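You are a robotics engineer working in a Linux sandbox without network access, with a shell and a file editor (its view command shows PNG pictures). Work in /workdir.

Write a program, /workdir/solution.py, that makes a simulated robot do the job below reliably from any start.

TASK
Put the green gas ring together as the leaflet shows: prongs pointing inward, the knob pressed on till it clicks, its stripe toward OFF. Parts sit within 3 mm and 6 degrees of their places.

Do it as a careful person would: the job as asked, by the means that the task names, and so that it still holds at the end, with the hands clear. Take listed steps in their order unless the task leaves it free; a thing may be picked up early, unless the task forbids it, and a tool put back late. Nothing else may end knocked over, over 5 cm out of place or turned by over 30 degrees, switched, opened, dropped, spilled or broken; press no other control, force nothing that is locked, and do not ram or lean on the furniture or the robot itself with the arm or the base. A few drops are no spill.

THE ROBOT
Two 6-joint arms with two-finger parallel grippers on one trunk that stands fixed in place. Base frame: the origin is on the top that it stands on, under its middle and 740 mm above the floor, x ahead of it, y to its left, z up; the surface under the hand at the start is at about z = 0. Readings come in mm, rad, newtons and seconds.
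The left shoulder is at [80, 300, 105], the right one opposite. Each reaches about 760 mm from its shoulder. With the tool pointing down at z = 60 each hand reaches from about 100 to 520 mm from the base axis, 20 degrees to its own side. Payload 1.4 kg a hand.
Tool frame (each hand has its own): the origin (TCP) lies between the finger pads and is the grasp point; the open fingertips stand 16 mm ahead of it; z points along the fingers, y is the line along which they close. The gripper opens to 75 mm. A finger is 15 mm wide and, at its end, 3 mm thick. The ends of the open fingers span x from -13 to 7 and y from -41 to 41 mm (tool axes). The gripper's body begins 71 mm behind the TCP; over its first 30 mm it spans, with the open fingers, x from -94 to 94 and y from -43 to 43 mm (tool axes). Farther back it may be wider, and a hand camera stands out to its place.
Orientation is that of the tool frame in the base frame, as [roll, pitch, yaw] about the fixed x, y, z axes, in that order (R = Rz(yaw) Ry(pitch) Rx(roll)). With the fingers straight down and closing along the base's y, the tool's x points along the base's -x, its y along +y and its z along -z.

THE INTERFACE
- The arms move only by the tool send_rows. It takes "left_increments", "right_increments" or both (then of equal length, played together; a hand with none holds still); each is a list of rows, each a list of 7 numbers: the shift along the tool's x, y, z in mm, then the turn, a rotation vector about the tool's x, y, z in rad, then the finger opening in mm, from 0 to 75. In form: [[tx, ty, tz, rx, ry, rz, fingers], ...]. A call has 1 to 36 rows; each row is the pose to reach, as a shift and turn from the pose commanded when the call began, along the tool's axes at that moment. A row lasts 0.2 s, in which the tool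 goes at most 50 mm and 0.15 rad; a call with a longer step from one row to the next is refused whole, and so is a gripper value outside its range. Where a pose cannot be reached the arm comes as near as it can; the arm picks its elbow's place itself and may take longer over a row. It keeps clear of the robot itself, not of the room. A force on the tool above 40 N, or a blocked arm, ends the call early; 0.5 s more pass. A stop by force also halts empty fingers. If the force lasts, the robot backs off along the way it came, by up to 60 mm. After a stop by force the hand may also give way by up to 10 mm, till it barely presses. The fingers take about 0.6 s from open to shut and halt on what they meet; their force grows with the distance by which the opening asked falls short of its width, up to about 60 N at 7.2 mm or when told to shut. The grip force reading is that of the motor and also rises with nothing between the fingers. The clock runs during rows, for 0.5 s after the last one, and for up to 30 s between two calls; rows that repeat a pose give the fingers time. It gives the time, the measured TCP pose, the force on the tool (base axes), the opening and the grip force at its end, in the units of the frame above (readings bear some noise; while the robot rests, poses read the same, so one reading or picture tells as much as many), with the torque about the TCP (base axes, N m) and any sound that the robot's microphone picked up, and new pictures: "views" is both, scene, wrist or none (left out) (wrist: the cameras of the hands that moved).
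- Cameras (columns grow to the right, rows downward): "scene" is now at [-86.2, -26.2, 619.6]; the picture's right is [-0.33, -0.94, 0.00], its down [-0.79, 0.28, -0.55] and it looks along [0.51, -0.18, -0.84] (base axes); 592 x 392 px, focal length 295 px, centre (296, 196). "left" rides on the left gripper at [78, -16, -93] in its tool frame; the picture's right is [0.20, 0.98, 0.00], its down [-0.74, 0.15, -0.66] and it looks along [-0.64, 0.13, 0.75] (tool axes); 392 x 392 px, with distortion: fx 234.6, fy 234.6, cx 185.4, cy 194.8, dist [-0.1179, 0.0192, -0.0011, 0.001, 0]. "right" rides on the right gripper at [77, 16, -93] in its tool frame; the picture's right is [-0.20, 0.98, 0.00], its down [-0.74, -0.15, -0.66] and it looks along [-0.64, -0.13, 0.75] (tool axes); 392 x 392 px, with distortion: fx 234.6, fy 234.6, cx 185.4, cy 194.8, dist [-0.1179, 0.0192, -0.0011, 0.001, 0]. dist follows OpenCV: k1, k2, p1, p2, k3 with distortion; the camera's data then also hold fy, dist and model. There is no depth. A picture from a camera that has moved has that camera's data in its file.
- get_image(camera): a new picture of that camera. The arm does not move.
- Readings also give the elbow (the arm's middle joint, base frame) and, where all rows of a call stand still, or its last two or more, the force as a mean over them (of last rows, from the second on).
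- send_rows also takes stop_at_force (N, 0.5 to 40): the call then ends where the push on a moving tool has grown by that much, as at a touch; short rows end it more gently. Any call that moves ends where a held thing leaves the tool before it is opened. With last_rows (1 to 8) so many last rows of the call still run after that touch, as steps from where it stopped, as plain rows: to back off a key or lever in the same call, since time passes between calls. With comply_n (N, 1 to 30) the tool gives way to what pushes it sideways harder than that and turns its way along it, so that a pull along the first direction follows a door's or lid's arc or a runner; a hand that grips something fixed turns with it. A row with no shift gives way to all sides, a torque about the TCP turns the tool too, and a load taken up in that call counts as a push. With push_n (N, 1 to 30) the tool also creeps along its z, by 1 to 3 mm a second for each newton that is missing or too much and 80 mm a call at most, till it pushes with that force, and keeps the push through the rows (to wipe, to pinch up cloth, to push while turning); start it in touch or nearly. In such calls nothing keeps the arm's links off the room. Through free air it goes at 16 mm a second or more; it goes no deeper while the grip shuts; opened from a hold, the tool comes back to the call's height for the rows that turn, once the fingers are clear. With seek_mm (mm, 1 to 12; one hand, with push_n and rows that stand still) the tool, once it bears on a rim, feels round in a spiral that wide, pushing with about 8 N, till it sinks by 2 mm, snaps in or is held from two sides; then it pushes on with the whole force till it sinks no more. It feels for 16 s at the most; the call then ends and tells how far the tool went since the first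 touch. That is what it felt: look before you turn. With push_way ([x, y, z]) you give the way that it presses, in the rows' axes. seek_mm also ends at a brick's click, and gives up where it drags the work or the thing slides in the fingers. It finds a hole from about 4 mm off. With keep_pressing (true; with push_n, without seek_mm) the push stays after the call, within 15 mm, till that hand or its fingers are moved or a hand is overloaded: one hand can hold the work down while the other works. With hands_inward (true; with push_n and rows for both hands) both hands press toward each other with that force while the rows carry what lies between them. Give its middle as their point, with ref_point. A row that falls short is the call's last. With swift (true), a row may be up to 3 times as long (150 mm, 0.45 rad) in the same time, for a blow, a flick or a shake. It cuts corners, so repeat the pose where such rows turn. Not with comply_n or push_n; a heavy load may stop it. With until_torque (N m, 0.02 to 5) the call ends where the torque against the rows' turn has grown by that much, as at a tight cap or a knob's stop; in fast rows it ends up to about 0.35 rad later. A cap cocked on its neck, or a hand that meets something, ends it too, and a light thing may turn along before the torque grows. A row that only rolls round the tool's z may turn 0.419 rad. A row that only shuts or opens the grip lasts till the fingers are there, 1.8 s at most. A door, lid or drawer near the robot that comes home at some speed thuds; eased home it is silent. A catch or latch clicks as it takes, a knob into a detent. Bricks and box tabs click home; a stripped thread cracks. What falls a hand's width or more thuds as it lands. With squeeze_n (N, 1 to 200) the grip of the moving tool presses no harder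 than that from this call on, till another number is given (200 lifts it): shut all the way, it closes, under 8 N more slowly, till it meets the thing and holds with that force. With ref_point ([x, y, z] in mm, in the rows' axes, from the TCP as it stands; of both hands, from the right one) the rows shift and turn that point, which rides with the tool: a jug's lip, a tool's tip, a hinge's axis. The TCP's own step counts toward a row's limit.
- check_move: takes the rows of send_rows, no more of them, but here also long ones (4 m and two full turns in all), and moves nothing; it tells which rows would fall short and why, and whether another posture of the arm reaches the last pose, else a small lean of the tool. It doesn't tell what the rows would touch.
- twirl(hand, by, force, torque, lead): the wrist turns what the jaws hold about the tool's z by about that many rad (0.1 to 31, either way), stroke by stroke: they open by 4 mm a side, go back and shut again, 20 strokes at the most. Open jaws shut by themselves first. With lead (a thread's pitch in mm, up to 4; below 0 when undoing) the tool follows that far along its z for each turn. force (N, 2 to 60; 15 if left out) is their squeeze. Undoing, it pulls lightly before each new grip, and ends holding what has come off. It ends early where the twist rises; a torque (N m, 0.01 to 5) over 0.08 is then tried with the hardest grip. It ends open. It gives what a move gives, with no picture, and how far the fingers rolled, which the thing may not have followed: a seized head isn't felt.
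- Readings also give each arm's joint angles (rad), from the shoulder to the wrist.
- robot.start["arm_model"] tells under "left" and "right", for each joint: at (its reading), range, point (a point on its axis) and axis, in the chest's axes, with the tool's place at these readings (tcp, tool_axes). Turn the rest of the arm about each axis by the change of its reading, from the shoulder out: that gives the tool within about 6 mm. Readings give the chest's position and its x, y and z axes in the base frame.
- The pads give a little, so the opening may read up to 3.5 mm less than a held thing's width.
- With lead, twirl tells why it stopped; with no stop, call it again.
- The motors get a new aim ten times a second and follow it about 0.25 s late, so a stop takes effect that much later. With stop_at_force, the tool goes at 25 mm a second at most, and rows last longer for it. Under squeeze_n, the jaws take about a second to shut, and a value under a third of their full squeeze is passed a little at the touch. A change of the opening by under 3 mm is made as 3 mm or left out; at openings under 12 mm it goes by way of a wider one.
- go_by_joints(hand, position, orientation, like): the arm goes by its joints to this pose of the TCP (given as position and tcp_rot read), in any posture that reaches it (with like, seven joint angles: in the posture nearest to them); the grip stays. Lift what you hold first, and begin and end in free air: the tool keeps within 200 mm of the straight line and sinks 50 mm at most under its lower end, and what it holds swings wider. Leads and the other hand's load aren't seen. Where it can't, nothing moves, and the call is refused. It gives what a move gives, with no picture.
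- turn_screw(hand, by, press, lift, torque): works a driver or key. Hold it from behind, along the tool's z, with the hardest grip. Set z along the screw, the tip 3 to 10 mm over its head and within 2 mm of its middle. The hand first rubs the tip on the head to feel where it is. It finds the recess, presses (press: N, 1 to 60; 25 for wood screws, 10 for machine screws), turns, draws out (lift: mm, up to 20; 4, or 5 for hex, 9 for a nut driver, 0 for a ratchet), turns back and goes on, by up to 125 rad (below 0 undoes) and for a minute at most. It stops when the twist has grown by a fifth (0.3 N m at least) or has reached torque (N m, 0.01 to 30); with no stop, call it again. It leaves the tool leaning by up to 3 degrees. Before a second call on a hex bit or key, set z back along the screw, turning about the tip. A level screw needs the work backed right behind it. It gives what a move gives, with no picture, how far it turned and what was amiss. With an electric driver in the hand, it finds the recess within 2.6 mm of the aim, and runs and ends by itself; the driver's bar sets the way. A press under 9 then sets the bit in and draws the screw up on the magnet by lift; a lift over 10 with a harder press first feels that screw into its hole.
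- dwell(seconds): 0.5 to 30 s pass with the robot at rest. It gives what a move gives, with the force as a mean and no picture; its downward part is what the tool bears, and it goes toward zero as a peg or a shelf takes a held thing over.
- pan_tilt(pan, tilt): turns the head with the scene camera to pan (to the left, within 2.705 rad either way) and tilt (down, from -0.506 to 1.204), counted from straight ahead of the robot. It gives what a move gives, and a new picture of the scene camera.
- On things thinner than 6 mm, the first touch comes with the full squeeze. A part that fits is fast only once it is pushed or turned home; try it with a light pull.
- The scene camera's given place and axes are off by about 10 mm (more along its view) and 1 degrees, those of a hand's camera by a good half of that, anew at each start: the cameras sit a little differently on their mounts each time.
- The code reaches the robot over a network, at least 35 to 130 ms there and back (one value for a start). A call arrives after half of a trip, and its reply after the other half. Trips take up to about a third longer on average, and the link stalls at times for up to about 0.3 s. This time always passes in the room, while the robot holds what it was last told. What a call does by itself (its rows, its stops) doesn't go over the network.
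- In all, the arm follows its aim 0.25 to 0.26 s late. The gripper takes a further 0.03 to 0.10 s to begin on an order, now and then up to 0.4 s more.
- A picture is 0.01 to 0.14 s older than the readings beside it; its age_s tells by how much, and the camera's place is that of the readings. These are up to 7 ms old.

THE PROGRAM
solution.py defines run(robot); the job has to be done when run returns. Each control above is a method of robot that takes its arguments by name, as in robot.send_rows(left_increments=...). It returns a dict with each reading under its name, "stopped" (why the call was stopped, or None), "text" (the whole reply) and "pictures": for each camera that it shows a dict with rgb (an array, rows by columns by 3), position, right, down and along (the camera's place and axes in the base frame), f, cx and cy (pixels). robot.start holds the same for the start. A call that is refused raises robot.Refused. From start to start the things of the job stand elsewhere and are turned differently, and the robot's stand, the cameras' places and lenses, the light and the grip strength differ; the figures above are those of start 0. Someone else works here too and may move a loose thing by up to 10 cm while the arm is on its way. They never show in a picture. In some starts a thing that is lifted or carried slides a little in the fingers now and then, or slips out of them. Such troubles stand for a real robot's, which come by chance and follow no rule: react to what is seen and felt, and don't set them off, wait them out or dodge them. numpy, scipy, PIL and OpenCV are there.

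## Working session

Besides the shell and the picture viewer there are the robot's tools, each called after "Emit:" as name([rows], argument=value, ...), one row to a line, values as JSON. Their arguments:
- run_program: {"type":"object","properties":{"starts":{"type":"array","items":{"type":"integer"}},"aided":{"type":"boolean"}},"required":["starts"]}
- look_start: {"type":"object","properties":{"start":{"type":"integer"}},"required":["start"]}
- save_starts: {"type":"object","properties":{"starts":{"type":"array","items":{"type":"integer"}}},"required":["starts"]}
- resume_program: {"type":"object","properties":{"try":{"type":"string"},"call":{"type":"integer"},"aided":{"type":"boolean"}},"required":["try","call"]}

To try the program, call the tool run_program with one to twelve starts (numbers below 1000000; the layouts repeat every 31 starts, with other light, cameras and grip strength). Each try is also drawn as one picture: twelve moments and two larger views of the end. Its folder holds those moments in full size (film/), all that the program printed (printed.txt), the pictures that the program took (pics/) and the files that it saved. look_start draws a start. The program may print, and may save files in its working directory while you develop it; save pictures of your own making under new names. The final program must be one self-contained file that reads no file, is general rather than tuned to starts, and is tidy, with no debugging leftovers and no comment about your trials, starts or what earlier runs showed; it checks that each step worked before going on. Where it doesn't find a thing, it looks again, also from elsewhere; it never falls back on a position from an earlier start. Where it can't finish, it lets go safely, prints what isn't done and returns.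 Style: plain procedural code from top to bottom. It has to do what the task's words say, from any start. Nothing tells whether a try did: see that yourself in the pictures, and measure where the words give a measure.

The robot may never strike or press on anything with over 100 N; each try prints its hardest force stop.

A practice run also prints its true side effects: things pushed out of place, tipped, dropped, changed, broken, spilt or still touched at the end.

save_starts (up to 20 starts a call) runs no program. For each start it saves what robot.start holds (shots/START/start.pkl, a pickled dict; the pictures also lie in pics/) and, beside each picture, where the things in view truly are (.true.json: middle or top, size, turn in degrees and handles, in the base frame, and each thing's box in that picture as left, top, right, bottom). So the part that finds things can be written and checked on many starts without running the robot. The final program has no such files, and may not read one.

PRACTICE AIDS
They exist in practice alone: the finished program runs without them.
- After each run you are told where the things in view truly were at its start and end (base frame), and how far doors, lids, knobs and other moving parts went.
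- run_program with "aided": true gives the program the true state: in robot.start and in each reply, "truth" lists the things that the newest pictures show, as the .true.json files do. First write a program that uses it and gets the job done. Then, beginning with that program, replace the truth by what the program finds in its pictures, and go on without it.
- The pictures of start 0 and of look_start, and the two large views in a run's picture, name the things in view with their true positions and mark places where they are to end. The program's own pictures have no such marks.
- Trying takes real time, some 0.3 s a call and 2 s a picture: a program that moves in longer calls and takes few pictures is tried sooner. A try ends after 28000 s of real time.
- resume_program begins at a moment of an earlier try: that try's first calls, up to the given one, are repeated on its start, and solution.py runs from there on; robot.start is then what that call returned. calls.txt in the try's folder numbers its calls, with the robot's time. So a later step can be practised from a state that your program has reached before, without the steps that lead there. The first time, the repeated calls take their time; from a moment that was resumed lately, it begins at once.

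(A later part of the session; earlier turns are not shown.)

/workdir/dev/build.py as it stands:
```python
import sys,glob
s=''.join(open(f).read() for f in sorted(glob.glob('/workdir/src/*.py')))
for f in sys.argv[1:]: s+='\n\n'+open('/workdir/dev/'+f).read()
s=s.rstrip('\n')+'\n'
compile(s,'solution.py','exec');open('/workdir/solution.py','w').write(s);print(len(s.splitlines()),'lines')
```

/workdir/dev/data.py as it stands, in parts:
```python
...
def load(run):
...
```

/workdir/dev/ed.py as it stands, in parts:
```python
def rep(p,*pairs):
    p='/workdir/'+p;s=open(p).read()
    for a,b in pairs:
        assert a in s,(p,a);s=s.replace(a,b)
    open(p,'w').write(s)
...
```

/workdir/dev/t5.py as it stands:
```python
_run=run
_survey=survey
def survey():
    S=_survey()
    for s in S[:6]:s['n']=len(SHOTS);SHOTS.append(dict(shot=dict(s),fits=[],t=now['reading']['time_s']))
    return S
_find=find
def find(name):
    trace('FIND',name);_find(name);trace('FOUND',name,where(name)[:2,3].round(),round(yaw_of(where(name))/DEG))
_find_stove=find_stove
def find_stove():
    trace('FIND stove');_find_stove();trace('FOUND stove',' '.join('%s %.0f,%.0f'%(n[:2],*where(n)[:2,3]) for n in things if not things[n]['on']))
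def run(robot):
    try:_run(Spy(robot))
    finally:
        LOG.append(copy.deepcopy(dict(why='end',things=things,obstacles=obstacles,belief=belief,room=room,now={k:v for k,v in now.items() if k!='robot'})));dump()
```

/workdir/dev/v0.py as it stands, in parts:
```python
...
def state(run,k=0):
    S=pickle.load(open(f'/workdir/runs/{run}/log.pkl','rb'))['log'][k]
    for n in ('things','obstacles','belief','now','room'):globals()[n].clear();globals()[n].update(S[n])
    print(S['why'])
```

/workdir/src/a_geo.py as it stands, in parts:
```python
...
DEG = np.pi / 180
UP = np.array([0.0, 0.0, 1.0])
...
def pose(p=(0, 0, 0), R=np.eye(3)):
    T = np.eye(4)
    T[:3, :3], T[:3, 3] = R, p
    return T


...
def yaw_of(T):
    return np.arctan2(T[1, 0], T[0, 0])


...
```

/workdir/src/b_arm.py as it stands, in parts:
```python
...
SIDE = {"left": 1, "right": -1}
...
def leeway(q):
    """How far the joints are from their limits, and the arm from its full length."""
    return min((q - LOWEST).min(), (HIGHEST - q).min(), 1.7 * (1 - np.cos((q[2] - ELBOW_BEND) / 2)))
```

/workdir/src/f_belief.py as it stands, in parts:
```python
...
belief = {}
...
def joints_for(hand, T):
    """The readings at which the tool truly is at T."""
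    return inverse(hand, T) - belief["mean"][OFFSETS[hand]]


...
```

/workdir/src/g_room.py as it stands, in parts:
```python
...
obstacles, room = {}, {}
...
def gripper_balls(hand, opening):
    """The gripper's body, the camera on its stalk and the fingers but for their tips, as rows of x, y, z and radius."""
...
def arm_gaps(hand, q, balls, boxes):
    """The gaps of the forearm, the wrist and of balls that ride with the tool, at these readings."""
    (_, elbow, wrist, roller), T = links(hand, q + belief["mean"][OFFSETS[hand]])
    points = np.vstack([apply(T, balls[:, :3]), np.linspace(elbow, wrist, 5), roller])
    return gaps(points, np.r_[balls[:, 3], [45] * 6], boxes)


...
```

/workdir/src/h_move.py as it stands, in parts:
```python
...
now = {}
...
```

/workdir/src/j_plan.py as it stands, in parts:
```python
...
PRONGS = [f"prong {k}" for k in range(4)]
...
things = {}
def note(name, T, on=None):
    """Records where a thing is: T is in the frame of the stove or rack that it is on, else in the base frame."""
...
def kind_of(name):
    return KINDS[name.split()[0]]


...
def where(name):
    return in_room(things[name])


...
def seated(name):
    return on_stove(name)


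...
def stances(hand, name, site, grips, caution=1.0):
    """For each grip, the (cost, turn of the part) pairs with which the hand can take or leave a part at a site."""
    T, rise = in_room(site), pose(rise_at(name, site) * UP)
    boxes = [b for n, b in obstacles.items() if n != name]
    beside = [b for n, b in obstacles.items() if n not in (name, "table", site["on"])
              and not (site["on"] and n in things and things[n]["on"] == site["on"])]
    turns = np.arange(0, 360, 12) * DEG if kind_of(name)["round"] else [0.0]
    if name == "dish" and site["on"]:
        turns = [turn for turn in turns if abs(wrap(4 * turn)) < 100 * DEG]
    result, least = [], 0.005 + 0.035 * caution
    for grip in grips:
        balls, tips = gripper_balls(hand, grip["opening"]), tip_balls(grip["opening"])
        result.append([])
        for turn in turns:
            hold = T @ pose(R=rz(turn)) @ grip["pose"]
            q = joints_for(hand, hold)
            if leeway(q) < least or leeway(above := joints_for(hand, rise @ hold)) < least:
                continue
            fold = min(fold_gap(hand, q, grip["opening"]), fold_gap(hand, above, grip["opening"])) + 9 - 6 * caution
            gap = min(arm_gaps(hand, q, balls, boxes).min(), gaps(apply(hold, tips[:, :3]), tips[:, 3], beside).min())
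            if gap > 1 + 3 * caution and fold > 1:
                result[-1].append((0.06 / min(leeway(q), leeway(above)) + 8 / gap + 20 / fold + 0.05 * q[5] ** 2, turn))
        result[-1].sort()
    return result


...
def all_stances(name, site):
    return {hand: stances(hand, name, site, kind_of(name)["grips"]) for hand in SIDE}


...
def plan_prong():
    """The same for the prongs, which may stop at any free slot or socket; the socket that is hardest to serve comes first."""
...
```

```bash
cd /workdir; cat src/k_hand.py src/m_run.py
```

```text
# ---------------------------------------------------------------------------
# Taking a part and putting it down, by what the hand's camera shows
# ---------------------------------------------------------------------------

SHIVER = np.array([0.6, 1.3, -1.3, 1.1, 1.1, 1.1]) * DEG


def settle(hand, T, mm=0.8, point=(0, 0, 0)):
    """Brings a point of the tool to its place at T. A dying shiver undoes the joints' friction; their sag is aimed off."""
    goal = joints_for(hand, T)
    for _ in range(4):
        q = np.clip(goal + now["sag"][hand], LOWEST, HIGHEST)
        shiver = SHIVER * np.minimum(1, np.minimum(q - LOWEST, HIGHEST - q) / np.abs(SHIVER))
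        shiver *= np.clip(fold_gap(hand, q, span(hand)) / 15, 0.4, 1)
        aims = [forward(hand, q + a * (-1) ** i * shiver) for i, a in enumerate(np.r_[np.linspace(0.9, 0.1, 14), 0, 0])]
        move(hand, line(now["aim"][hand], aims[-1]) + aims)
        now["sag"][hand] = np.clip(now["sag"][hand] + 0.5 * (goal - joints(hand)), -1.2 * DEG, 1.2 * DEG)
        miss = apply(T, point) - apply(tool(hand), point)
        trace("     settle", miss, now["sag"][hand] / DEG * [1, 1, 1, DEG, DEG, DEG], leeway(q))
        if norm(miss * [1, 1, 0.4]) < mm:
            break


def slide(hand, shift, mm=4.0):
    """Shifts the tool in a straight line from where it is aimed."""
    T = true_tool(hand, inverse(hand, now["aim"][hand]))
    aims = [aim_for(hand, U) for U in line(T, pose(shift) @ T, mm)]
    move(hand, aims + aims[-1:])


def see_base(shot, base):
    """Where the stove or the rack is, as this picture shows it."""
    slot = "stove" if base == "stove" else "loose"
    if base == "rack":
        suppose(slot, where("rack"), on_table(6, 2.5))
    fit = sight_standing(without_load(shot), slot, loaded(base), 0.27 if base == "stove" else 0.45)
    if fit is None:
        raise Lost(base)
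    note(base, place_of(slot))
    return camera_of(shot) @ fit["pose"]


def see_thing(shot, name, mm):
    """Where a part is, as this picture shows it, if it is within about mm of where it was."""
    site = things[name]
    if site["on"]:
        return see_base(shot, site["on"]) @ site["pose"]
    suppose("loose", site["pose"], on_table(mm, 0.1 if kind_of(name)["round"] else min(2 * mm, 15)))
    fit = sight_standing(shot, "loose", shape_of(name), 0.42)
    if fit is None:
        raise Lost(name)
    note(name, place_of("loose"))
    if name == "knob" and stripe_shine(shot, fit["pose"]) < 0:
        raise Lost(name)
    return camera_of(shot) @ fit["pose"]


def stripe_shine(shot, T):
    """How much brighter the knob at T (camera frame) is where its stripe should be than at the fin's other end."""
    points = np.array([[[(s * x, y, 26.9) for y in np.linspace(-2.5, 2.5, 7)] for x in range(5, 13)] for s in (1, -1)])
    grey = sample(brightness(shot, shape_of("knob"), 0.6), project(shot, apply(T, points)).reshape(16, 7, 2))
    stripe, plain = np.median(grey.max(1).reshape(2, 8), axis=1)
    return stripe - plain


def holding(hand):
    return reading(hand, "gripper_width") > 0.45 * now["held"][hand]["grip"]["width"]


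def see_held(shot, base=None):
    """Updates where the part sits in the hand, and gives the pose of the stove or rack under it.

    The part counts as having slid only if that explains the picture much better.
    """
    hand = shot["hand"]
    held, T, blockers = now["held"][hand], np.eye(4), []
    if not holding(hand):
        raise Setback(f"the {held['name']} has left the fingers")
    guess = inv(mount(hand)) @ held["pose"]
    if base:
        T = see_base(shot, base)
        behind, shape = inv(camera_of(shot)) @ T, loaded(base)
        shot = dict(shot, free=shot["free"] & ~lined(shot, shape, behind, [apply(guess, held["shape"]["triangles"])]))
        blockers = [apply(behind, shape["triangles"])]
    doubt, wide = held["doubt"] + in_fingers(held, 0.15, 0.15), held["doubt"] + in_fingers(held, 4, 6)
    fit, slid = (locate(shot, held["shape"], guess, covariance, blockers) for covariance in (doubt, wide))
    trace("   held", held["name"], *[f["share"] if f else None for f in (fit, slid)])
    margin = 0.12 if held["grip"]["width"] == PRONG_THICKNESS else 0.02
    if slid and slid["merit"] > max(0.45, fit["share"] + margin if fit else 0):
        trace("SLID", held["name"], twist_to(guess, slid["pose"]))
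        fit, doubt = slid, wide
    if fit and fit["merit"] > 0.35:
        held.update(pose=mount(hand) @ fit["pose"], doubt=np.linalg.inv(np.linalg.inv(doubt) + 0.5 * fit["information"]))
    return T


def in_fingers(held, mm, degrees):
    """The covariance of a held part's pose, which the pads leave free mainly within their plane."""
    A = adjoint(inv(held["pose"]))
    across, twist = min(mm, 0.6), min(degrees, 2.5 if held["name"] == "dish" else 1.0)
    return A @ spread(mm, across, mm, twist, degrees, twist) @ A.T


def approach(name, site, choices):
    """Goes to look at a part from above the first of these legs' grips that the robot finds in reach."""
    for leg in choices[:60]:
        hand, grip = leg["hand"], leg["grip"]
        park(other(hand))
        set_fingers(hand, grip["opening"])
        hold, leave = (in_room(s) @ pose(R=rz(turn)) @ grip["pose"]
                       for s, turn in ((things[name], leg["turn"]), (site, leg["last_turn"])))
        near = pose(rise_at(name, things[name]) * UP) @ hold
        inward = pose(4 * unit((foot(hand) - hold[:3, 3]) * [1, 1, 0]) - 2 * UP)
        if (can_stand(hand, pose(rise_at(name, site) * UP) @ leave, leave)
                and travel(hand, raised(hand, joints_for(hand, near), 35), [aim_for(hand, T) for T in (near, inward @ hold)])):
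            return leg
    raise Setback(f"no way to take the {name}")


def take(name, leg, site):
    hand, grip = leg["hand"], pose(R=rz(leg["turn"])) @ leg["grip"]["pose"]
    rise = rise_at(name, things[name]) * UP
    T = where(name)
    for _ in range(4):
        settle(hand, pose(rise) @ T @ grip, 0.8)
        T = see_thing(snap(hand), name, 3)
        miss = twist_to(pose(rise) @ T @ grip, tool(hand))
        if norm(miss[:2]) < 1.2 and norm(miss[3:]) < 1.2 * DEG:
            break
    for _ in range(3):
        shift = (T @ grip)[:3, 3] - tool(hand)[:3, 3]
        if abs(shift[2]) > 0.6:
            slide(hand, shift * [0, 0, 1])
    T = see_thing(snap(hand), name, 1.5)
    off = twist_to(tool(hand), T @ grip)
    trace("grip", name, off)
    set_fingers(hand, 0)
    width = reading(hand, "gripper_width")
    if width < 1.4 or abs(width - leg["grip"]["width"]) > 3.8:
        raise Lost(name)
    inside = nudge(np.eye(4), off * [1, 0, 1, 0, 1, name == "knob" and leg["grip"]["width"] > 20]) @ inv(grip)
    held = now["held"][hand] = dict(name=name, shape=shape_of(name), grip=leg["grip"], pose=inside,
                                    sites=(site, things[name]), tries=0, clicked=False)
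    held["doubt"] = in_fingers(held, *((0.5, 0.4) if leg["grip"]["width"] == PRONG_THICKNESS else (1.2, 1.5)))
    base = things[name]["on"]
    forget(name)
    slide(hand, rise + 3 * UP)
    see_held(snap(hand), base)


def carry(hand, site):
    """Brings the held part over a site and gives its place there, turned as suits the arm."""
    held = now["held"][hand]
    name, grip = held["name"], dict(held["grip"], pose=inv(held["pose"]))
    for _, turn in stances(hand, name, site, [grip], 0)[0][:8]:
        seat = site["pose"] @ pose(R=rz(turn))
        hold = in_room(dict(site, pose=seat)) @ grip["pose"]
        near = pose(rise_at(name, site) * UP) @ hold
        if travel(hand, raised(hand, joints_for(hand, near), 25), [aim_for(hand, T) for T in (near, hold)]):
            return dict(site, pose=seat)
    raise Setback(f"no way to carry the {name}")


def see_miss(hand, site):
    """The site's pose and how far the held part is from it, as a new picture shows them."""
    seat = see_held(snap(hand), site["on"]) @ site["pose"]
    return seat, twist_to(seat, tool(hand) @ now["held"][hand]["pose"])


def line_up(hand, site):
    """Holds the part just over its place."""
    held = now["held"][hand]
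    low = (kind_of(held["name"])["entry"] if site["on"] else 3) + 4.5
    for _ in range(7):
        seat, miss = see_miss(hand, site)
        trace("align", held["name"], miss)
        if low - 3.5 < miss[2] < low + 3 and norm(miss[:2]) < 0.7 and norm(miss[3:] * [1, 1, 0.5]) < 0.9 * DEG:
            break
        if miss[2] > low + 22 or norm(miss[:2]) > 5:
            settle(hand, pose((low + 12) * UP) @ seat @ inv(held["pose"]), 3, held["pose"][:3, 3])
        else:
            settle(hand, pose(low * UP) @ seat @ inv(held["pose"]), 0.6, held["pose"][:3, 3])


def press(hand, force, **options):
    """Lowers the tool till it pushes straight down with that force."""
    T = tool(hand)
    way = twist_to(aim_for(hand, T), aim_for(hand, pose(-UP) @ T))[:3]
    now["reading"] = now["robot"].send_rows(**rows_to(hand, [now["aim"][hand]] * (3 if options else 12)), push_n=force,
                                            push_way=list(map(float, way)), **options)
    trace("press", now["reading"]["text"].split("\n"))
    clicked = "heard" in now["reading"] and "snap" in str(now["reading"]["heard"])
    take_aim(hand)
    return clicked


def let_go(hand, site):
    held = now["held"].pop(hand)
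    set_fingers(hand, min(held["grip"]["opening"], held["grip"]["width"] + (14 if held["grip"]["width"] < 60 else 7)))
    note(held["name"], site["pose"], site["on"])
    slide(hand, (kind_of(held["name"])["clear"] + 2) * UP)
    if site["on"]:
        see_placed(snap(hand), held["name"])


def see_placed(shot, name):
    """The fit of a part that was put on the stove or rack, with how far it is from its site; None if it is out of sight."""
    site = things[name]
    base = inv(camera_of(shot)) @ see_base(shot, site["on"])
    blockers = [apply(base, loaded(site["on"], name)["triangles"])]
    fit = locate(shot, shape_of(name), base @ site["pose"], spread(2, 2, 2, 3, 3, 0.1 if kind_of(name)["round"] else 4), blockers)
    if fit is None or fit["amount"] < 25:
        return None
    fit["miss"] = twist_to(base @ site["pose"], fit["pose"])
    trace("placed", name, fit["share"], int(fit["amount"]), fit["miss"], stripe_shine(shot, fit["pose"]) if name == "knob" else "")
    return fit


def put(hand, site):
    held = now["held"][hand]
    name = held["name"]
    site, entry = carry(hand, site), kind_of(name)["entry"]
    for _ in range(4):
        line_up(hand, site)
        if site["on"]:
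            held["clicked"] |= press(hand, 28 if name == "knob" else 6, seek_mm=3)
            trace("clicked", held["clicked"])
        else:
            press(hand, 2)
        held["doubt"] = held["doubt"] + in_fingers(held, 0.5, 0.7)
        _, miss = see_miss(hand, site)
        trace("after", name, miss)
        if not site["on"] or (miss[2] < 0.45 * entry + 0.5 and norm(miss[:2]) < 5 and norm(miss[3:5]) < 5 * DEG):
            return let_go(hand, site)
        slide(hand, (entry + 8 - miss[2]) * UP)
    raise Setback(f"the {name} does not go into its place")


# ---------------------------------------------------------------------------
# The job
# ---------------------------------------------------------------------------

def begin(robot):
    now.clear()
    now.update({"robot": robot, "reading": robot.start, "aim": {}, "held": {}, "calibrated": set(), "setbacks": 0,
                "opening": {hand: 75.0 for hand in SIDE}, "sag": {hand: np.zeros(6) for hand in SIDE},
                "lost": {"stove", "leaflet", "rack", *LOOKS}, "last place": {}, "searched": set(), "looks": 0,
                "failed grips": [], "leg": None})
    begin_belief()
    begin_room()
    things.clear()
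    things.update({name: dict(pose=slot, on="rack") for name, slot in zip(PRONGS, SLOTS)})
    for hand in SIDE:
        take_aim(hand)
        park(hand, joints(hand)[0])


def fetch(name, site, choices):
    """Picks up a part, if it is still where it was; else only learns where it is."""
    for hand in {leg["hand"] for leg in choices[:1]} - now["calibrated"]:
        park(other(hand))
        return calibrate(hand)
    leg, before = approach(name, site, choices), where(name)
    see_thing(snap(leg["hand"]), name, 5)
    if norm((where(name) - before)[:3, 3]) < 15:
        trace("LEG", name, leg["hand"], leg["cost"], round(-np.arcsin(leg['grip']['pose'][2,0])/DEG), leg['grip']['width'], site['on'], site['pose'][:2,3].round())
        now["leg"] = leg
        take(name, leg, site)


def deliver(hand):
    """Puts the held part at its site or, if that has failed three times, back where it came from."""
    held = now["held"][hand]
    held["tries"] += 1
    put(hand, held["sites"][held["tries"] % 5 in (4, 0)])
    now["leg"] = None


def final_check():
    for _ in range(2):
        if shot := look_at(apply(where("stove"), [-30, 0, 80]), 220):
            for name in ORDER:
                see_placed(shot, name)
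    return True


def step():
    """Does the next thing that is needed. True when the job is done."""
    unsought = [name for name in ("rack", *LOOKS) if name in now["lost"] - now["searched"]]
    if "stove" in now["lost"]:
        find_stove()
    elif "leaflet" in now["lost"]:
        measure_leaflet()
    elif unsought:
        now["searched"].add(unsought[0])
        find(unsought[0])
    elif now["held"]:
        deliver(*now["held"])
    else:
        name = next((name for name in ORDER if not seated(name)), None)
        if name is None:
            return final_check()
        missing = [n for n in (["rack", *PRONGS] if name in PRONGS else [name]) if n in now["lost"]]
        if missing:
            find(missing[0])
        else:
            fetch(*(plan_prong() if name in PRONGS else plan_part(name)))
    return False


def recover(setback):
    """Notes what is lost and gets the hands up and clear."""
    if now["leg"]:
        now["failed grips"].append((now["leg"]["hand"], now["leg"]["grip"]))
    if isinstance(setback, Lost):
        lose(setback.name)
    for hand in SIDE:
        if hand in now["held"] and not holding(hand):
            held = now["held"].pop(hand)
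            now["last place"][held["name"]] = (tool(hand) @ held["pose"])[:3, 3] * [1, 1, 0]
            lose(held["name"])
        if hand not in now["held"] and now["opening"][hand] == 0:
            set_fingers(hand, min(reading(hand, "gripper_width") + 14, 75))
        if tool(hand)[2, 3] < 150:
            lift(hand)


def lose(name):
    now["lost"].add(name)
    now["searched"].discard(name)
    if name in LOOKS:
        forget(name)


def run(robot):
    begin(robot)
    trouble = None
    while now["setbacks"] < 25:
        try:
            if trouble:
                trouble, setback = None, trouble
                recover(setback)
            if step():
                break
        except Setback as setback:
            trace("SETBACK", setback)
            trouble = setback
            now["setbacks"] += 1
    for hand in SIDE:
        park(hand)
    todo = [name for name in ORDER if not seated(name)]
    print("Not done: " + ", ".join(todo) if todo else "The gas ring is put together.")
```

```bash
cd /workdir; cat src/l_find.py; cat dev/q5.py; cat dev/v0.py; cat dev/ed.py
```

```text
# ---------------------------------------------------------------------------
# Finding things: the head's camera suggests places, and a hand's camera confirms them
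# ---------------------------------------------------------------------------

# Against the table, as logarithms: the least and most brightness, and the least and most of blue over red.
LOOKS = {"dish": (-1.3, -0.2, 0.15, 0.8), "ring": (-1.2, 0.3, -2.0, -0.45), "head": (-0.4, 0.6, -0.03, 0.12),
         "cap": (-1.5, -0.35, -0.06, 0.1), "knob": (-2.2, -0.45, -0.06, 0.12)}


def robot_balls(eye):
    """The mast's foot and both arms with their loads, but for the lower arm that carries this camera."""
    balls = [(-30, 0, 0, 45)]
    for hand in SIDE:
        (shoulder, elbow, wrist, roller), T = links(hand, joints(hand))
        base = foot(hand) * [1, 1, 0]
        balls += [(*(base + [x, y, 0]), 16) for x in (-18, 0, 18) for y in range(-84, 85, 14)]
        balls += [(*p, 34) for p in np.linspace(base + 20 * UP, shoulder, 5)]
        balls += [(*p, r) for p, r in zip(np.linspace(shoulder, elbow, 12), np.linspace(34, 54, 12))]
        if hand != eye:
            balls += [(*p, 38) for p in [*np.linspace(elbow, wrist, 10), roller]]
            balls += [(*apply(T, ball[:3]), max(ball[3], 18)) for ball in carried_balls(hand)]
    return np.array(balls)


def beside_robot(shot, camera):
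    mask, balls = np.zeros(shot["rgb"].shape[:2], np.uint8), robot_balls(shot.get("hand"))
    for X, radius in zip(apply(inv(camera), balls[:, :3]), balls[:, 3]):
        if X[2] > max(radius, 0.45 * norm(X)):
            cv2.circle(mask, tuple(project(shot, X).round().astype(int)), int(radius * shot["f"] / X[2]), 1, -1)
    return mask == 0


def close_shot(hand):
    shot = without_load(snap(hand))
    return dict(shot, camera=camera_of(shot), free=shot["free"] & beside_robot(shot, camera_of(shot)))


def survey():
    """Pictures of the whole table from the head and the hands, with the folded arms turned one way and then another."""
    shots = []
    for turn in (0.0, PARKED):
        for hand in SIDE:
            park(hand, turn)
        for pan in (-0.75, 0.0, 0.75):
            now["reading"] = now["robot"].pan_tilt(pan=pan, tilt=0.95)
            shot = dict(now["reading"]["pictures"]["scene"])
            shot["camera"] = pose(shot["position"], np.array([shot["right"], shot["down"], shot["along"]]).T)
            shots.append(dict(shot, free=beside_robot(shot, shot["camera"])))
    return shots + [close_shot(hand) for hand in SIDE]


def look_at(point, distance=240):
    """A picture of a point from the nearest hand that can see it, each time from somewhere else; or None."""
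    now["looks"] += 1
    for hand in sorted(SIDE, key=lambda h: norm(point - foot(h)) + 200 * (h in now["held"])):
        if viewpoints(hand, point, distance):
            park(other(hand))
            calibrate(hand)
            if any(travel(hand, q) for q in viewpoints(hand, point, distance, now["looks"])[:8]):
                return close_shot(hand)
    return None


def calibrate(hand):
    """Learns the camera's mount from the fingers, and the joints' offsets from unlike views of the stove."""
    if hand in now["calibrated"]:
        return
    for opening in (20, 75):
        set_fingers(hand, opening)
        sight_fingers(snap(hand))
    seen = []
    for q in viewpoints(hand, apply(where("stove"), [-20, 0, 60]), 210, now["looks"]):
        if len(seen) < 3 and all(abs(q[5] - p[5]) > 0.6 for p in seen) and travel(hand, q):
            see_base(snap(hand), "stove")
            seen.append(q)
    now["calibrated"].add(hand)


def settled_fit(shot, shape, T, covariance):
    """The fit of a shape near T (base frame), with its pose put back flat on the table."""
    fit = locate(shot, shape, inv(shot["camera"]) @ T, covariance, tries=3)
    if fit:
        U = shot["camera"] @ fit["pose"]
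        eye, middle = shot["camera"][:3, 3], U[:3, 3]
        fit["place"] = flat(*(eye + (middle - eye) * eye[2] / (eye[2] - middle[2]))[:2], yaw_of(U))
    return fit


def stove_in(shot, thorough):
    """The stove's fit in a picture from the head, or None. It is sought near what looks green, or all over the table."""
    centre, radius = np.array([300.0, 0.0]), 700
    if not thorough:
        places = grid_round(centre, radius, 6) + 30 * UP
        X = apply(inv(shot["camera"]), places)
        u, v = project(shot, X[in_picture(shot, X)]).round().astype(int).T
        red, green, blue = np.log(shot["rgb"][v, u] + 4.0).T
        greens = places[in_picture(shot, X)][(green - red > 0.3) & (green - blue > 0) & (green - blue < 0.4)]
        if (greens[:, 0] < 600).sum() < 8:
            return None
        centre, radius = np.median(greens[greens[:, 0] < 600], axis=0), 230
    found = scan(shot, loaded("stove"), centre, radius, np.arange(-75, 76, 5) * DEG, 6)
    fits = [settled_fit(shot, loaded("stove"), T, spread(8, 8, 8, 1.5, 1.5, 3)) for _, T in found]
    return max([fit for fit in fits if fit and fit["share"] > 0.5], key=evidence, default=None)


def evidence(fit):
    return fit["share"] * min(fit["amount"], 120)


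def find_stove():
    """Finds the stove and, the first time, what stands round it."""
    shots = survey()
    fits = [fit for shot in shots if (fit := stove_in(shot, False))] or [fit for shot in shots if (fit := stove_in(shot, True))]
    if not fits:
        raise Lost("stove")
    T = max(fits, key=evidence)["place"]
    trace("  stove", [int(100 * f["share"]) for f in fits])
    note("stove", T)
    suppose("stove", T, on_table(14, 2))
    if "frame" not in room:
        room["frame"] = T
        find_leaflet(shots)
        for names in (["rack"], list(LOOKS)):
            for _, name, place in best_apart([s for shot in shots for s in spot(shot, names, T[:3, 3], 560)]):
                note(name, place)
        widen_fence()
    now["lost"].discard("stove")
    if shot := look_at(apply(T, [-20, 0, 60])):
        see_base(shot, "stove")


def find_leaflet(shots):
    """Makes the leaflet behind the stove an obstacle; if it cannot be made out, all the room where it might stand."""
    stove, found = where("stove"), []
    for shot in shots:
        for score, T in scan(shot, BASES["leaflet"], apply(stove, [190, 0, 0]), 190, yaw_of(stove) + np.arange(-18, 19, 3) * DEG, 7)[:2]:
            fit = settled_fit(shot, BASES["leaflet"], T, spread(5, 5, 6, 1, 1, 2))
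            if fit and score > 0.41 and fit["share"] > 0.62:
                found.append((score * fit["share"], fit["place"]))
    if found:
        note_leaflet(max(found, key=lambda f: f[0])[1], 25)
    else:
        obstacles["leaflet"], room["back"] = leaning_box(stove @ pose([135, 0, 0]), -330, 330), 150
    widen_fence()


def note_leaflet(T, pad):
    things["leaflet"] = dict(pose=T, on=None)
    obstacles["leaflet"] = leaning_box(T @ pose([-pad, 0, 0]), -210 - pad, 210 + pad)
    room["back"] = (inv(room["frame"]) @ T)[0, 3]


def measure_leaflet():
    now["lost"].discard("leaflet")
    if "leaflet" in things and (shot := look_at(apply(where("leaflet"), [20, 0, 40]), 340)):
        suppose("loose", where("leaflet"), on_table(14, 1.5))
        fit = sight_standing(shot, "loose", BASES["leaflet"], 0.5)
        trace("  leaflet", fit and fit["share"], where("leaflet")[:2, 3], place_of("loose")[:2, 3])
        if fit:
            note_leaflet(place_of("loose"), 8)


def widen_fence():
    """Sets the fence round all places that the kit has been seen at."""
    room["kit"] += [apply(where(name), circle(radius_of(name), 0, 8)) for name in things if name in obstacles and name != "leaflet"]
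    sideways = apply(inv(room["frame"]), np.vstack(room["kit"]))[:, 1]
    fence(room["frame"], room["back"], min(sideways.min(), -300), max(sideways.max(), 300))


def unlikeness(shot, name, T):
    """How far the colours on and round a part at T (camera frame) are from those of that part on the bare table."""
    body = covered(shot, shape_of(name), T, 0).astype(np.uint8)
    size = np.sqrt(body.sum())
    inside = ~widened(1 - body, 1) & shot["free"]
    around = widened(body, int(3 + size / 6)) & ~widened(body, int(2 + size / 20)) & shot["free"]
    if inside.sum() < 0.4 * body.sum() or around.sum() < 8:
        return 1.0
    colours = np.log(shot["rgb"] + 4.0)
    table = np.median(colours[around], axis=0)
    part, near = np.median(colours[inside], axis=0) - table, colours[around] - table
    darkest, brightest, reddest, bluest = LOOKS[name]

    def beyond(value, low, high):
        return max(low - value, value - high, 0)

    return (0.6 * np.mean((np.abs(near.mean(1)) > 0.25) | (np.ptp(near, axis=1) > 0.12))
            + 0.3 * beyond(part.mean(), darkest, brightest) + 2 * beyond(part[2] - part[0], reddest, bluest)
            + 2 * beyond(table[0] - table[2], -0.14, 0.18))


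def spot(shot, names, centre, radius):
    """(rating, name, pose) for the places where a picture seems to show one of these things on the table."""
    shot, view = dict(shot), inv(shot["camera"])
    for name, site in things.items():
        if name in obstacles and name not in names and site["on"] not in names and (name not in LOOKS or site["on"]):
            shot["free"] = shot["free"] & ~covered(shot, shape_of(name), view @ where(name), 2)
    fixed = [obstacles[name] for name in ("stove", "leaflet", "wall", "mast", *SIDE)]
    found = []
    for name in names:
        shape = loaded(name) if name == "rack" else shape_of(name)
        yaws, step = {"rack": (np.arange(0, 360, 12), 8), "knob": (np.arange(0, 360, 45), 4)}.get(name, ([0], 4))
        for _, T in scan(shot, shape, centre, radius, np.multiply(yaws, DEG), step):
            fit = settled_fit(shot, shape, T, spread(step, step, 4, 1, 1, 180 / len(yaws) if len(yaws) > 1 else 0.1))
            if fit and name == "knob" and stripe_shine(shot, fit["pose"]) < 0:
                fit = settled_fit(shot, shape, fit["place"] @ pose(R=rz(np.pi)), spread(2, 2, 4, 1, 1, 8))
            if fit and gaps(fit["place"][None, :3, 3] + 30 * UP, 0, fixed).min() > -25:
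                whole = visible_edges(shot, shape, fit["pose"], cropped=False)["weight"].sum()
                rating = fit["share"] * min(1, 0.3 + fit["amount"] / whole)
                found.append((rating - (unlikeness(shot, name, fit["pose"]) if name in LOOKS else 0), name, fit["place"]))
    return sorted([sighting for sighting in found if sighting[0] > 0.25], key=lambda sighting: -sighting[0])


def best_apart(sightings):
    """The best sighting of each thing, where no better one of another thing lies."""
    best = []
    for rating, name, T in sorted(sightings, key=lambda sighting: -sighting[0]):
        if all(name != n and norm((T - U)[:3, 3]) > 0.9 * (radius_of(name) + radius_of(n)) for _, n, U in best):
            best.append((rating, name, T))
    return best


def rivals(name):
    """The things that are looked for together, so that none is taken for another."""
    held = [h["name"] for h in now["held"].values()]
    return [name] if name == "rack" else [n for n in LOOKS if n not in held and (n == name or not on_stove(n))]


def places_to_look(name):
    """Where it was last; what new pictures suggest; what the arms hide from the head; and then all round the stove."""
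    stove, last = where("stove")[:3, 3], now["last place"].get(name)
    if last is not None:
        yield from (last, last)
    shots = survey()
    sightings = [s for shot in shots for s in spot(shot, rivals(name), stove, 620)]
    yield from [T[:3, 3] for rating, n, T in best_apart(sightings) if n == name and rating > 0.4]
    eye = shots[0]["camera"][:3, 3]
    hidden_places = [eye + (foot(hand) * [1, 1, 0] + z * UP - eye) * eye[2] / (eye[2] - z) for hand in SIDE for z in (150, 350)]
    places = [p for p in hidden_places if norm(p - stove) < 560] + [T[:3, 3] for _, n, T in sightings if n == name][:4]
    places += sorted(grid_round(stove, 520, 170), key=lambda p: norm(p - (stove if last is None else last)))
    for i, place in enumerate(places):
        if gaps(place[None], 0, [obstacles["wall"]])[0] > 80 and all(norm(place - p) > 60 for p in places[:i]):
            yield place


def find(name):
    """Searches for the rack or a loose part till a hand's camera shows it clearly."""
    for place in places_to_look(name):
        for _ in range(3):
            shot = look_at(place)
            sightings = best_apart(spot(shot, rivals(name), place, 260)) if shot else []
            trace("  spot", name, " ".join(f"{n} {r:.2f}" for r, n, _ in sightings))
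            for rating, n, T in sightings:
                if rating > 0.46 and (n == name or n not in things or norm((where(n) - T)[:3, 3]) < 140):
                    note(n, T)
                    now["lost"].discard(n)
            if name not in now["lost"]:
                return widen_fence()
            place = next((T[:3, 3] for _, n, T in sightings if n == name), None)
            if place is None:
                break
    raise Setback(f"the {name} is nowhere to be seen")


from v0 import *
import sys
for r,k in (('021_start3',1),('021_start17',0),('021_start26',0)):
    state(r,k);now['failed grips']=[]
    for it in range(8):
        if all(seated(n) for n in PRONGS):break
        n,site,lg=plan_prong();print('  ',n,site['on'],site['pose'][:2,3],lg[0]['hand'],round(lg[0]['cost']));note(n,site['pose'],site['on'])
    for it in range(3):
        if seated('knob'):break
        t0=time.time();n,site,lg=plan_part('knob');print('  ',n,site['on'],site['pose'][:2,3],lg[0]['hand'],round(lg[0]['cost']),time.time()-t0);note(n,site['pose'],site['on'])
import pickle,time,glob
for f in sorted(glob.glob('/workdir/src/*.py')): exec(compile(open(f).read(),f,'exec'))
from data import load,save,grid,ortho
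def trace(*a):pass
np.set_printoptions(precision=2, suppress=True, linewidth=200)
def draw(shot,items,sc=3,box=None):
    im=cv2.resize(shot['rgb'],None,fx=sc,fy=sc,interpolation=cv2.INTER_CUBIC)
    for it in items:
        shape,T=it[:2]
        if len(it)>3 and it[3] is not None:shot=dict(shot,free=np.unpackbits(it[3])[:shot['free'].size].reshape(shot['free'].shape)>0)
        e=visible_edges(shot,shape,T,it[2] if len(it)>2 else ())
        if not len(e['points']):continue
        uv=project(shot,apply(T,e['points']))
        for (u,v),s in zip(uv,e['sign']):
            cv2.circle(im,(int(round((u+.5)*sc-.5)),int(round((v+.5)*sc-.5))),1 if sc>2 else 0,(255,0,0) if s else (0,255,0),-1)
    if box is not None: im=im[max(0,int(box[1]*sc)):int(box[3]*sc),max(0,int(box[0]*sc)):int(box[2]*sc)]
    return np.ascontiguousarray(im)
def ba(build,P,free,obs,reaches=(3,3,2,2,1.5,1.5),pw=0.05,verbose=True):
    """obs: dicts with shot,T,guess,prior,blockers(optional),group(optional: shared object pose given C cam pose)"""
    P={k:v+(np.random.rand()*.01 if k in free else 0) for k,v in P.items()}
    for reach in reaches:
        M=build(P);dM=[]
        for k in free:
            for e in (1e-4,-1e-4):
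                M2=build({**P,k:P[k]+e})
                if M2['edges'].shape==M['edges'].shape:break
            dM.append((M2['edges'][:,:3]-M['edges'][:,:3])/e)
        dM=np.stack(dM,-1);n=len(free)
        Z=[]
        for o in obs:
            e=visible_edges(o['shot'],M,o['T'],o.get('blockers',()))
            if len(e['index'])<10:continue
            off,clear,J=match_edges(o['shot'],M,e,o['T'],reach)
            Jp=(J[:,:3,None]*dM[e['index']]).sum(1)
            Z.append([o,off,clear*e['weight'],J,Jp,np.zeros(6),e['weight'].sum()])
        dp=np.zeros(n)
        for it in range(4):
            H=np.eye(n)*pw;g=np.zeros(n);tmp=[];sh=[]
            for z in Z:
                o,off,c,J,Jp,st,am=z
                miss=off-J@st-Jp@dp;w=c/(1+(miss/(.4*reach))**2)**2
                A=np.linalg.inv((J.T*w)@J+o['prior']);B=(J.T*w)@Jp;b=(J.T*w)@off+o['prior']@twist_to(o['T'],o['guess'])
                H+=(Jp.T*w)@Jp-B.T@A@B;g+=(Jp.T*w)@off-B.T@A@b;tmp.append((A,B,b))
                o['share']=(c*np.exp(-.5*(miss/.7)**2)).sum()/am;sh.append(o['share'])
                o['info']=(J.T*w)@J
            dp=np.linalg.solve(H,g)
            for z,(A,B,b) in zip(Z,tmp):z[5]=A@(b-B@dp)
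        for z in Z:z[0]['T']=nudge(z[0]['T'],z[5])
        for k,d in zip(free,dp):P[k]+=d
        if verbose:print(reach,'share %.3f'%np.mean(sh),'max step %.2f'%abs(dp).max())
    sd=np.sqrt(np.diag(np.linalg.inv(H)))
    print(', '.join(f'{k}={P[k]:.2f}({s:.2f})' for k,s in zip(free,sd)))
    return P
def scatter(x,y,c=None,title='',W=520,H=400):
    x,y=np.asarray(x,float),np.asarray(y,float);im=np.full((H,W,3),255,np.uint8)
    c=np.zeros(len(x)) if c is None else np.asarray(c,float)
    col=cv2.applyColorMap((255*(c-c.min())/(np.ptp(c)+1e-9)).astype(np.uint8)[:,None],cv2.COLORMAP_JET)[:,0,::-1]
    X=lambda v:int(50+(W-60)*(v-x.min())/(np.ptp(x)+1e-9));Y=lambda v:int(H-25-(H-50)*(v-y.min())/(np.ptp(y)+1e-9))
    for k in np.linspace(0,1,6):
        u,v=x.min()+k*np.ptp(x),y.min()+k*np.ptp(y)
        cv2.line(im,(X(u),25),(X(u),H-25),(225,)*3);cv2.line(im,(50,Y(v)),(W-10,Y(v)),(225,)*3)
        cv2.putText(im,'%.3g'%u,(X(u)-25,H-8),0,.4,(0,0,0));cv2.putText(im,'%.3g'%v,(2,Y(v)),0,.4,(0,0,0))
    for a,b,k in zip(x,y,col):cv2.circle(im,(X(a),Y(b)),2,tuple(map(int,k)),-1)
    cv2.putText(im,title+' c %.3g..%.3g'%(c.min(),c.max()),(50,15),0,.5,(0,0,0));return im

def state(run,k=0):
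    S=pickle.load(open(f'/workdir/runs/{run}/log.pkl','rb'))['log'][k]
    for n in ('things','obstacles','belief','now','room'):globals()[n].clear();globals()[n].update(S[n])
    print(S['why'])
def rep(p,*pairs):
    p='/workdir/'+p;s=open(p).read()
    for a,b in pairs:
        assert a in s,(p,a);s=s.replace(a,b)
    open(p,'w').write(s)
def cut(p,a,b,new):
    p='/workdir/'+p;s=open(p).read();i=s.index(a);j=s.index(b,i) if b else len(s)
    open(p,'w').write(s[:i]+new+s[j:])
```

```bash
cd /workdir/dev; export OMP_NUM_THREADS=1 OPENBLAS_NUM_THREADS=1; cat > q6.py <<'E'
from v0 import *
state('021_start26',0);now['failed grips']=[]
for n in things:print(n,things[n]['on'],where(n)[:3,3].round(),round(yaw_of(where(n))/DEG))
for it in range(8):
    if all(seated(n) for n in PRONGS):break
    n,site,lg=plan_prong();note(n,site['pose'],site['on'])
name='knob'
sites=[things[name], dict(pose=kind_of(name)["seats"][0], on="stove")]
for s in sites:
    o=all_stances(name,s)
    print({h:[i for i,f in enumerate(o[h]) if f] for h in SIDE})
print(belief['mean'][:24]/DEG)
T=where('knob')
for g in kind_of(name)['grips'][:26]:
    hold=T@g['pose'];q=joints_for('right',hold)
    print(round(-np.arcsin(g['pose'][2,0])/DEG),round(leeway(q),3),q)
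best=sorted([(leeway(joints_for('right',T@g['pose'])),leeway(joints_for('right',pose(30*UP)@T@g['pose'])),i) for i,g in enumerate(kind_of(name)['grips'])])[-5:]
print(best)
for _,_,i in best:
    g=kind_of(name)['grips'][i];q=joints_for('right',T@g['pose']);print(q, dict(zip(obstacles,arm_gaps('right',q,gripper_balls('right',g['opening']),list(obstacles.values())).round())))
E
python3 q6.py; cat ../runs/021_start26/printed.txt | tail; python3 -c "
import json,glob
for f in glob.glob('/workdir/shots/26/*scene*.true.json')+glob.glob('/workdir/shots/26/pics/*scene*.true.json'):
    d=json.load(open(f))
    for t in (d if isinstance(d,list) else d['things']):print(t['name'],t['centre'],t.get('yaw'))
"; ls ../shots/26
```

```text
no way to take the prong 3
prong 3 rack [ 535. -366.   10.] 30
stove None [ 354. -149.   -0.] 45
leaflet None [421.  54.  -0.] 38
rack None [ 505. -314.   -0.] 30
knob None [ 707. -241.    0.] 118
dish stove [ 354. -149.   57.] 21
head stove [ 354. -149.   61.] -75
ring stove [ 354. -149.   86.] -87
cap stove [ 354. -149.   94.] 33
prong 0 stove [ 355. -238.   56.] 90
prong 1 stove [ 266. -150.   56.] 0
prong 2 stove [ 442. -149.   56.] -180
{'left': [], 'right': []}
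{'left': [164, 175], 'right': [0, 1, 2, 3, 4, 5, 6, 7, 22, 23, 26, 27, 28, 29, 30, 31, 32, 37, 39, 40, 41, 42, 43, 44, 49, 50, 51, 52, 53, 54, 55, 56, 61, 63, 64, 65, 66, 67, 68, 75, 76, 93, 153, 158, 159, 160, 165, 170, 171, 172, 173, 174, 175, 177, 182, 183, 184, 185, 186, 187, 189, 195, 196, 197, 198, 207, 208, 209, 210, 211, 212, 217, 218, 219, 220, 221, 222, 223, 224, 229, 231, 232, 233, 234, 235, 236, 241]}
[   0.      0.      0.      0.      0.      0.      0.      0.      0.      0.      0.      0.      0.59    0.32   -0.43    2.07    0.91    0.44 -157.38   59.19 -147.47    0.28    0.12    0.03]
0 -0.082 [ 0.14  1.31  0.25  1.55  1.55 -1.92]
8 -0.082 [ 0.11  1.3   0.25  1.61  1.43 -1.96]
16 -0.131 [ 0.07  1.31  0.25  1.67  1.3  -2.  ]
23 -0.187 [ 0.04  1.32  0.25  1.72  1.19 -2.05]
29 -0.241 [ 0.02  1.33  0.25  1.78  1.11 -2.1 ]
34 -0.29 [-0.    1.34  0.25  1.83  1.04 -2.14]
39 -0.344 [-0.02  1.35  0.25  1.88  0.97 -2.2 ]
-10 -0.082 [ 0.19  1.32  0.25  1.49  1.72 -1.87]
-19 -0.082 [ 0.23  1.33  0.25  1.44  1.88 -1.85]
-27 -0.082 [ 0.26  1.35  0.25  1.39  2.01 -1.83]
-34 -0.082 [ 0.29  1.38  0.25  1.35  2.14 -1.81]
0 -0.082 [0.02 1.32 0.25 1.54 1.55 1.1 ]
8 -0.082 [0.05 1.31 0.25 1.49 1.68 1.13]
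16 -0.082 [0.09 1.3  0.25 1.45 1.81 1.16]
23 -0.082 [0.12 1.3  0.25 1.41 1.93 1.18]
29 -0.082 [0.15 1.3  0.25 1.38 2.03 1.19]
34 -0.082 [0.17 1.3  0.25 1.35 2.12 1.19]
39 -0.082 [0.19 1.31 0.25 1.32 2.2  1.2 ]
-10 -0.082 [-0.02  1.34  0.25  1.6   1.4   1.06]
-19 -0.132 [-0.05  1.37  0.25  1.67  1.27  1.01]
-27 -0.196 [-0.08  1.39  0.25  1.73  1.16  0.95]
-34 -0.258 [-0.09  1.42  0.25  1.79  1.07  0.9 ]
45 -0.421 [-0.04  1.37  0.25  1.96  0.9  -2.27]
49 -0.474 [-0.06  1.38  0.25  2.01  0.85 -2.32]
45 -0.082 [0.22 1.32 0.25 1.29 2.31 1.2 ]
49 -0.082 [0.24 1.33 0.25 1.26 2.38 1.2 ]
[(np.float64(-0.08220930209704777), np.float64(-0.08220930209704777), 238), (np.float64(-0.08220930209704777), np.float64(-0.08220930209704777), 239), (np.float64(-0.08220930209704777), np.float64(-0.08220930209704777), 240), (np.float64(0.038165649039610124), np.float64(0.011912109123944902), 193), (np.float64(0.04694711410411821), np.float64(0.020779489427943453), 181)]
[ 0.23  1.36  0.25  1.53  1.88 -1.47] {'table': np.float64(-9.0), 'mast': np.float64(315.0), 'left': np.float64(501.0), 'right': np.float64(192.0), 'stove': np.float64(21.0), 'leaflet': np.float64(44.0), 'wall': np.float64(156.0), ('right side', 'low'): np.float64(131.0), ('right side', 'tall'): np.float64(223.0), ('left side', 'low'): np.float64(429.0), ('left side', 'tall'): np.float64(523.0), 'rack': np.float64(20.0), 'prong 3': np.float64(-8.0), 'knob': np.float64(60.0), ('right side', 'leaflet'): np.float64(151.0), 'dish': np.float64(37.0), 'head': np.float64(38.0), 'ring': np.float64(35.0), 'cap': np.float64(22.0), 'prong 0': np.float64(74.0), 'prong 1': np.float64(39.0), 'prong 2': np.float64(30.0)}
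[ 0.26  1.39  0.25  1.54  2.02 -1.43] {'table': np.float64(-10.0), 'mast': np.float64(310.0), 'left': np.float64(493.0), 'right': np.float64(191.0), 'stove': np.float64(18.0), 'leaflet': np.float64(33.0), 'wall': np.float64(150.0), ('right side', 'low'): np.float64(144.0), ('right side', 'tall'): np.float64(236.0), ('left side', 'low'): np.float64(421.0), ('left side', 'tall'): np.float64(516.0), 'rack': np.float64(21.0), 'prong 3': np.float64(-13.0), 'knob': np.float64(62.0), ('right side', 'leaflet'): np.float64(162.0), 'dish': np.float64(31.0), 'head': np.float64(28.0), 'ring': np.float64(25.0), 'cap': np.float64(12.0), 'prong 0': np.float64(62.0), 'prong 1': np.float64(28.0), 'prong 2': np.float64(16.0)}
[ 0.29  1.41  0.25  1.55  2.14 -1.39] {'table': np.float64(-11.0), 'mast': np.float64(306.0), 'left': np.float64(486.0), 'right': np.float64(191.0), 'stove': np.float64(15.0), 'leaflet': np.float64(19.0), 'wall': np.float64(142.0), ('right side', 'low'): np.float64(145.0), ('right side', 'tall'): np.float64(248.0), ('left side', 'low'): np.float64(414.0), ('left side', 'tall'): np.float64(510.0), 'rack': np.float64(18.0), 'prong 3': np.float64(-17.0), 'knob': np.float64(64.0), ('right side', 'leaflet'): np.float64(165.0), 'dish': np.float64(25.0), 'head': np.float64(19.0), 'ring': np.float64(16.0), 'cap': np.float64(3.0), 'prong 0': np.float64(51.0), 'prong 1': np.float64(20.0), 'prong 2': np.float64(2.0)}
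[ 0.04  1.13  0.66  0.56  1.37 -0.2 ] {'table': np.float64(11.0), 'mast': np.float64(336.0), 'left': np.float64(550.0), 'right': np.float64(191.0), 'stove': np.float64(98.0), 'leaflet': np.float64(125.0), 'wall': np.float64(127.0), ('right side', 'low'): np.float64(67.0), ('right side', 'tall'): np.float64(158.0), ('left side', 'low'): np.float64(473.0), ('left side', 'tall'): np.float64(557.0), 'rack': np.float64(24.0), 'prong 3': np.float64(56.0), 'knob': np.float64(11.0), ('right side', 'leaflet'): np.float64(73.0), 'dish': np.float64(105.0), 'head': np.float64(117.0), 'ring': np.float64(114.0), 'cap': np.float64(101.0), 'prong 0': np.float64(150.0), 'prong 1': np.float64(113.0), 'prong 2': np.float64(110.0)}
[0.1  1.1  0.71 0.53 1.65 0.1 ] {'table': np.float64(11.0), 'mast': np.float64(324.0), 'left': np.float64(536.0), 'right': np.float64(189.0), 'stove': np.float64(76.0), 'leaflet': np.float64(83.0), 'wall': np.float64(116.0), ('right side', 'low'): np.float64(71.0), ('right side', 'tall'): np.float64(165.0), ('left side', 'low'): np.float64(463.0), ('left side', 'tall'): np.float64(545.0), 'rack': np.float64(48.0), 'prong 3': np.float64(55.0), 'knob': np.float64(7.0), ('right side', 'leaflet'): np.float64(80.0), 'dish': np.float64(106.0), 'head': np.float64(113.0), 'ring': np.float64(106.0), 'cap': np.float64(93.0), 'prong 0': np.float64(137.0), 'prong 1': np.float64(105.0), 'prong 2': np.float64(95.0)}
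Not done: prong 3, knob
gas ring body [355.0, -157.0, 37.0] -45.0
enamel drip dish [199.0, -24.0, 10.0] 33.0
burner head [94.0, -127.0, 16.0] -155.0
brass flame ring [170.0, 144.0, 7.0] -101.0
burner cap [497.0, -487.0, 8.0] 161.0
iron pot prong [497.0, -253.0, 44.0] -150.0
iron pot prong [517.0, -288.0, 44.0] -150.0
iron pot prong [537.0, -322.0, 44.0] -150.0
iron pot prong [557.0, -357.0, 44.0] -150.0
gas ring knob [702.0, -248.0, 14.0] 66.0
leaflet [498.0, 112.0, 133.0] -52.0
rubber buffer [602.0, -536.0, 8.0] 135.0
pics
start.pkl
```

```bash
cd /workdir/dev; export OMP_NUM_THREADS=1 OPENBLAS_NUM_THREADS=1; python3 - <<'E'
from ed import *
rep('src/j_plan.py',
("    result, least = [], 0.005 + 0.035 * caution\n","    result, least = [], 0.005 + 0.007 * caution\n"),
("""                result[-1].append((0.06 / min(leeway(q), leeway(above)) + 8 / gap + 20 / fold + 0.05 * q[5] ** 2, turn))
""","""                strain = 0.04 / min(leeway(q), leeway(above))
                result[-1].append((1.5 * strain + strain ** 3 + 8 / gap + 20 / fold + 0.05 * q[5] ** 2, turn))
"""))
E
python3 q5.py; python3 build.py hook.py t5.py
```

```text
no way to take the prong 2
   prong 0 stove [62.44 62.44] left 7
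   prong 2 stove [-62.44 -62.44] right 7
   prong 2 stove [-62.44  62.44] left 7
   prong 3 stove [-62.44 -62.44] right 7
   knob stove [-112.4    0. ] left 10 0.34256839752197266
no way to take the prong 3
   prong 2 stove [62.44 62.44] right 7
   prong 3 stove [ 62.44 -62.44] right 22
   knob stove [-112.4    0. ] right 6 0.3078126907348633
no way to take the prong 3
   prong 0 stove [62.44 62.44] right 7
   prong 3 stove [-62.44 -62.44] right 7
   knob None [ 461.07 -415.18] right 21 8.367104768753052
   knob stove [-112.4    0. ] right 7 0.32933640480041504
1817 lines
```

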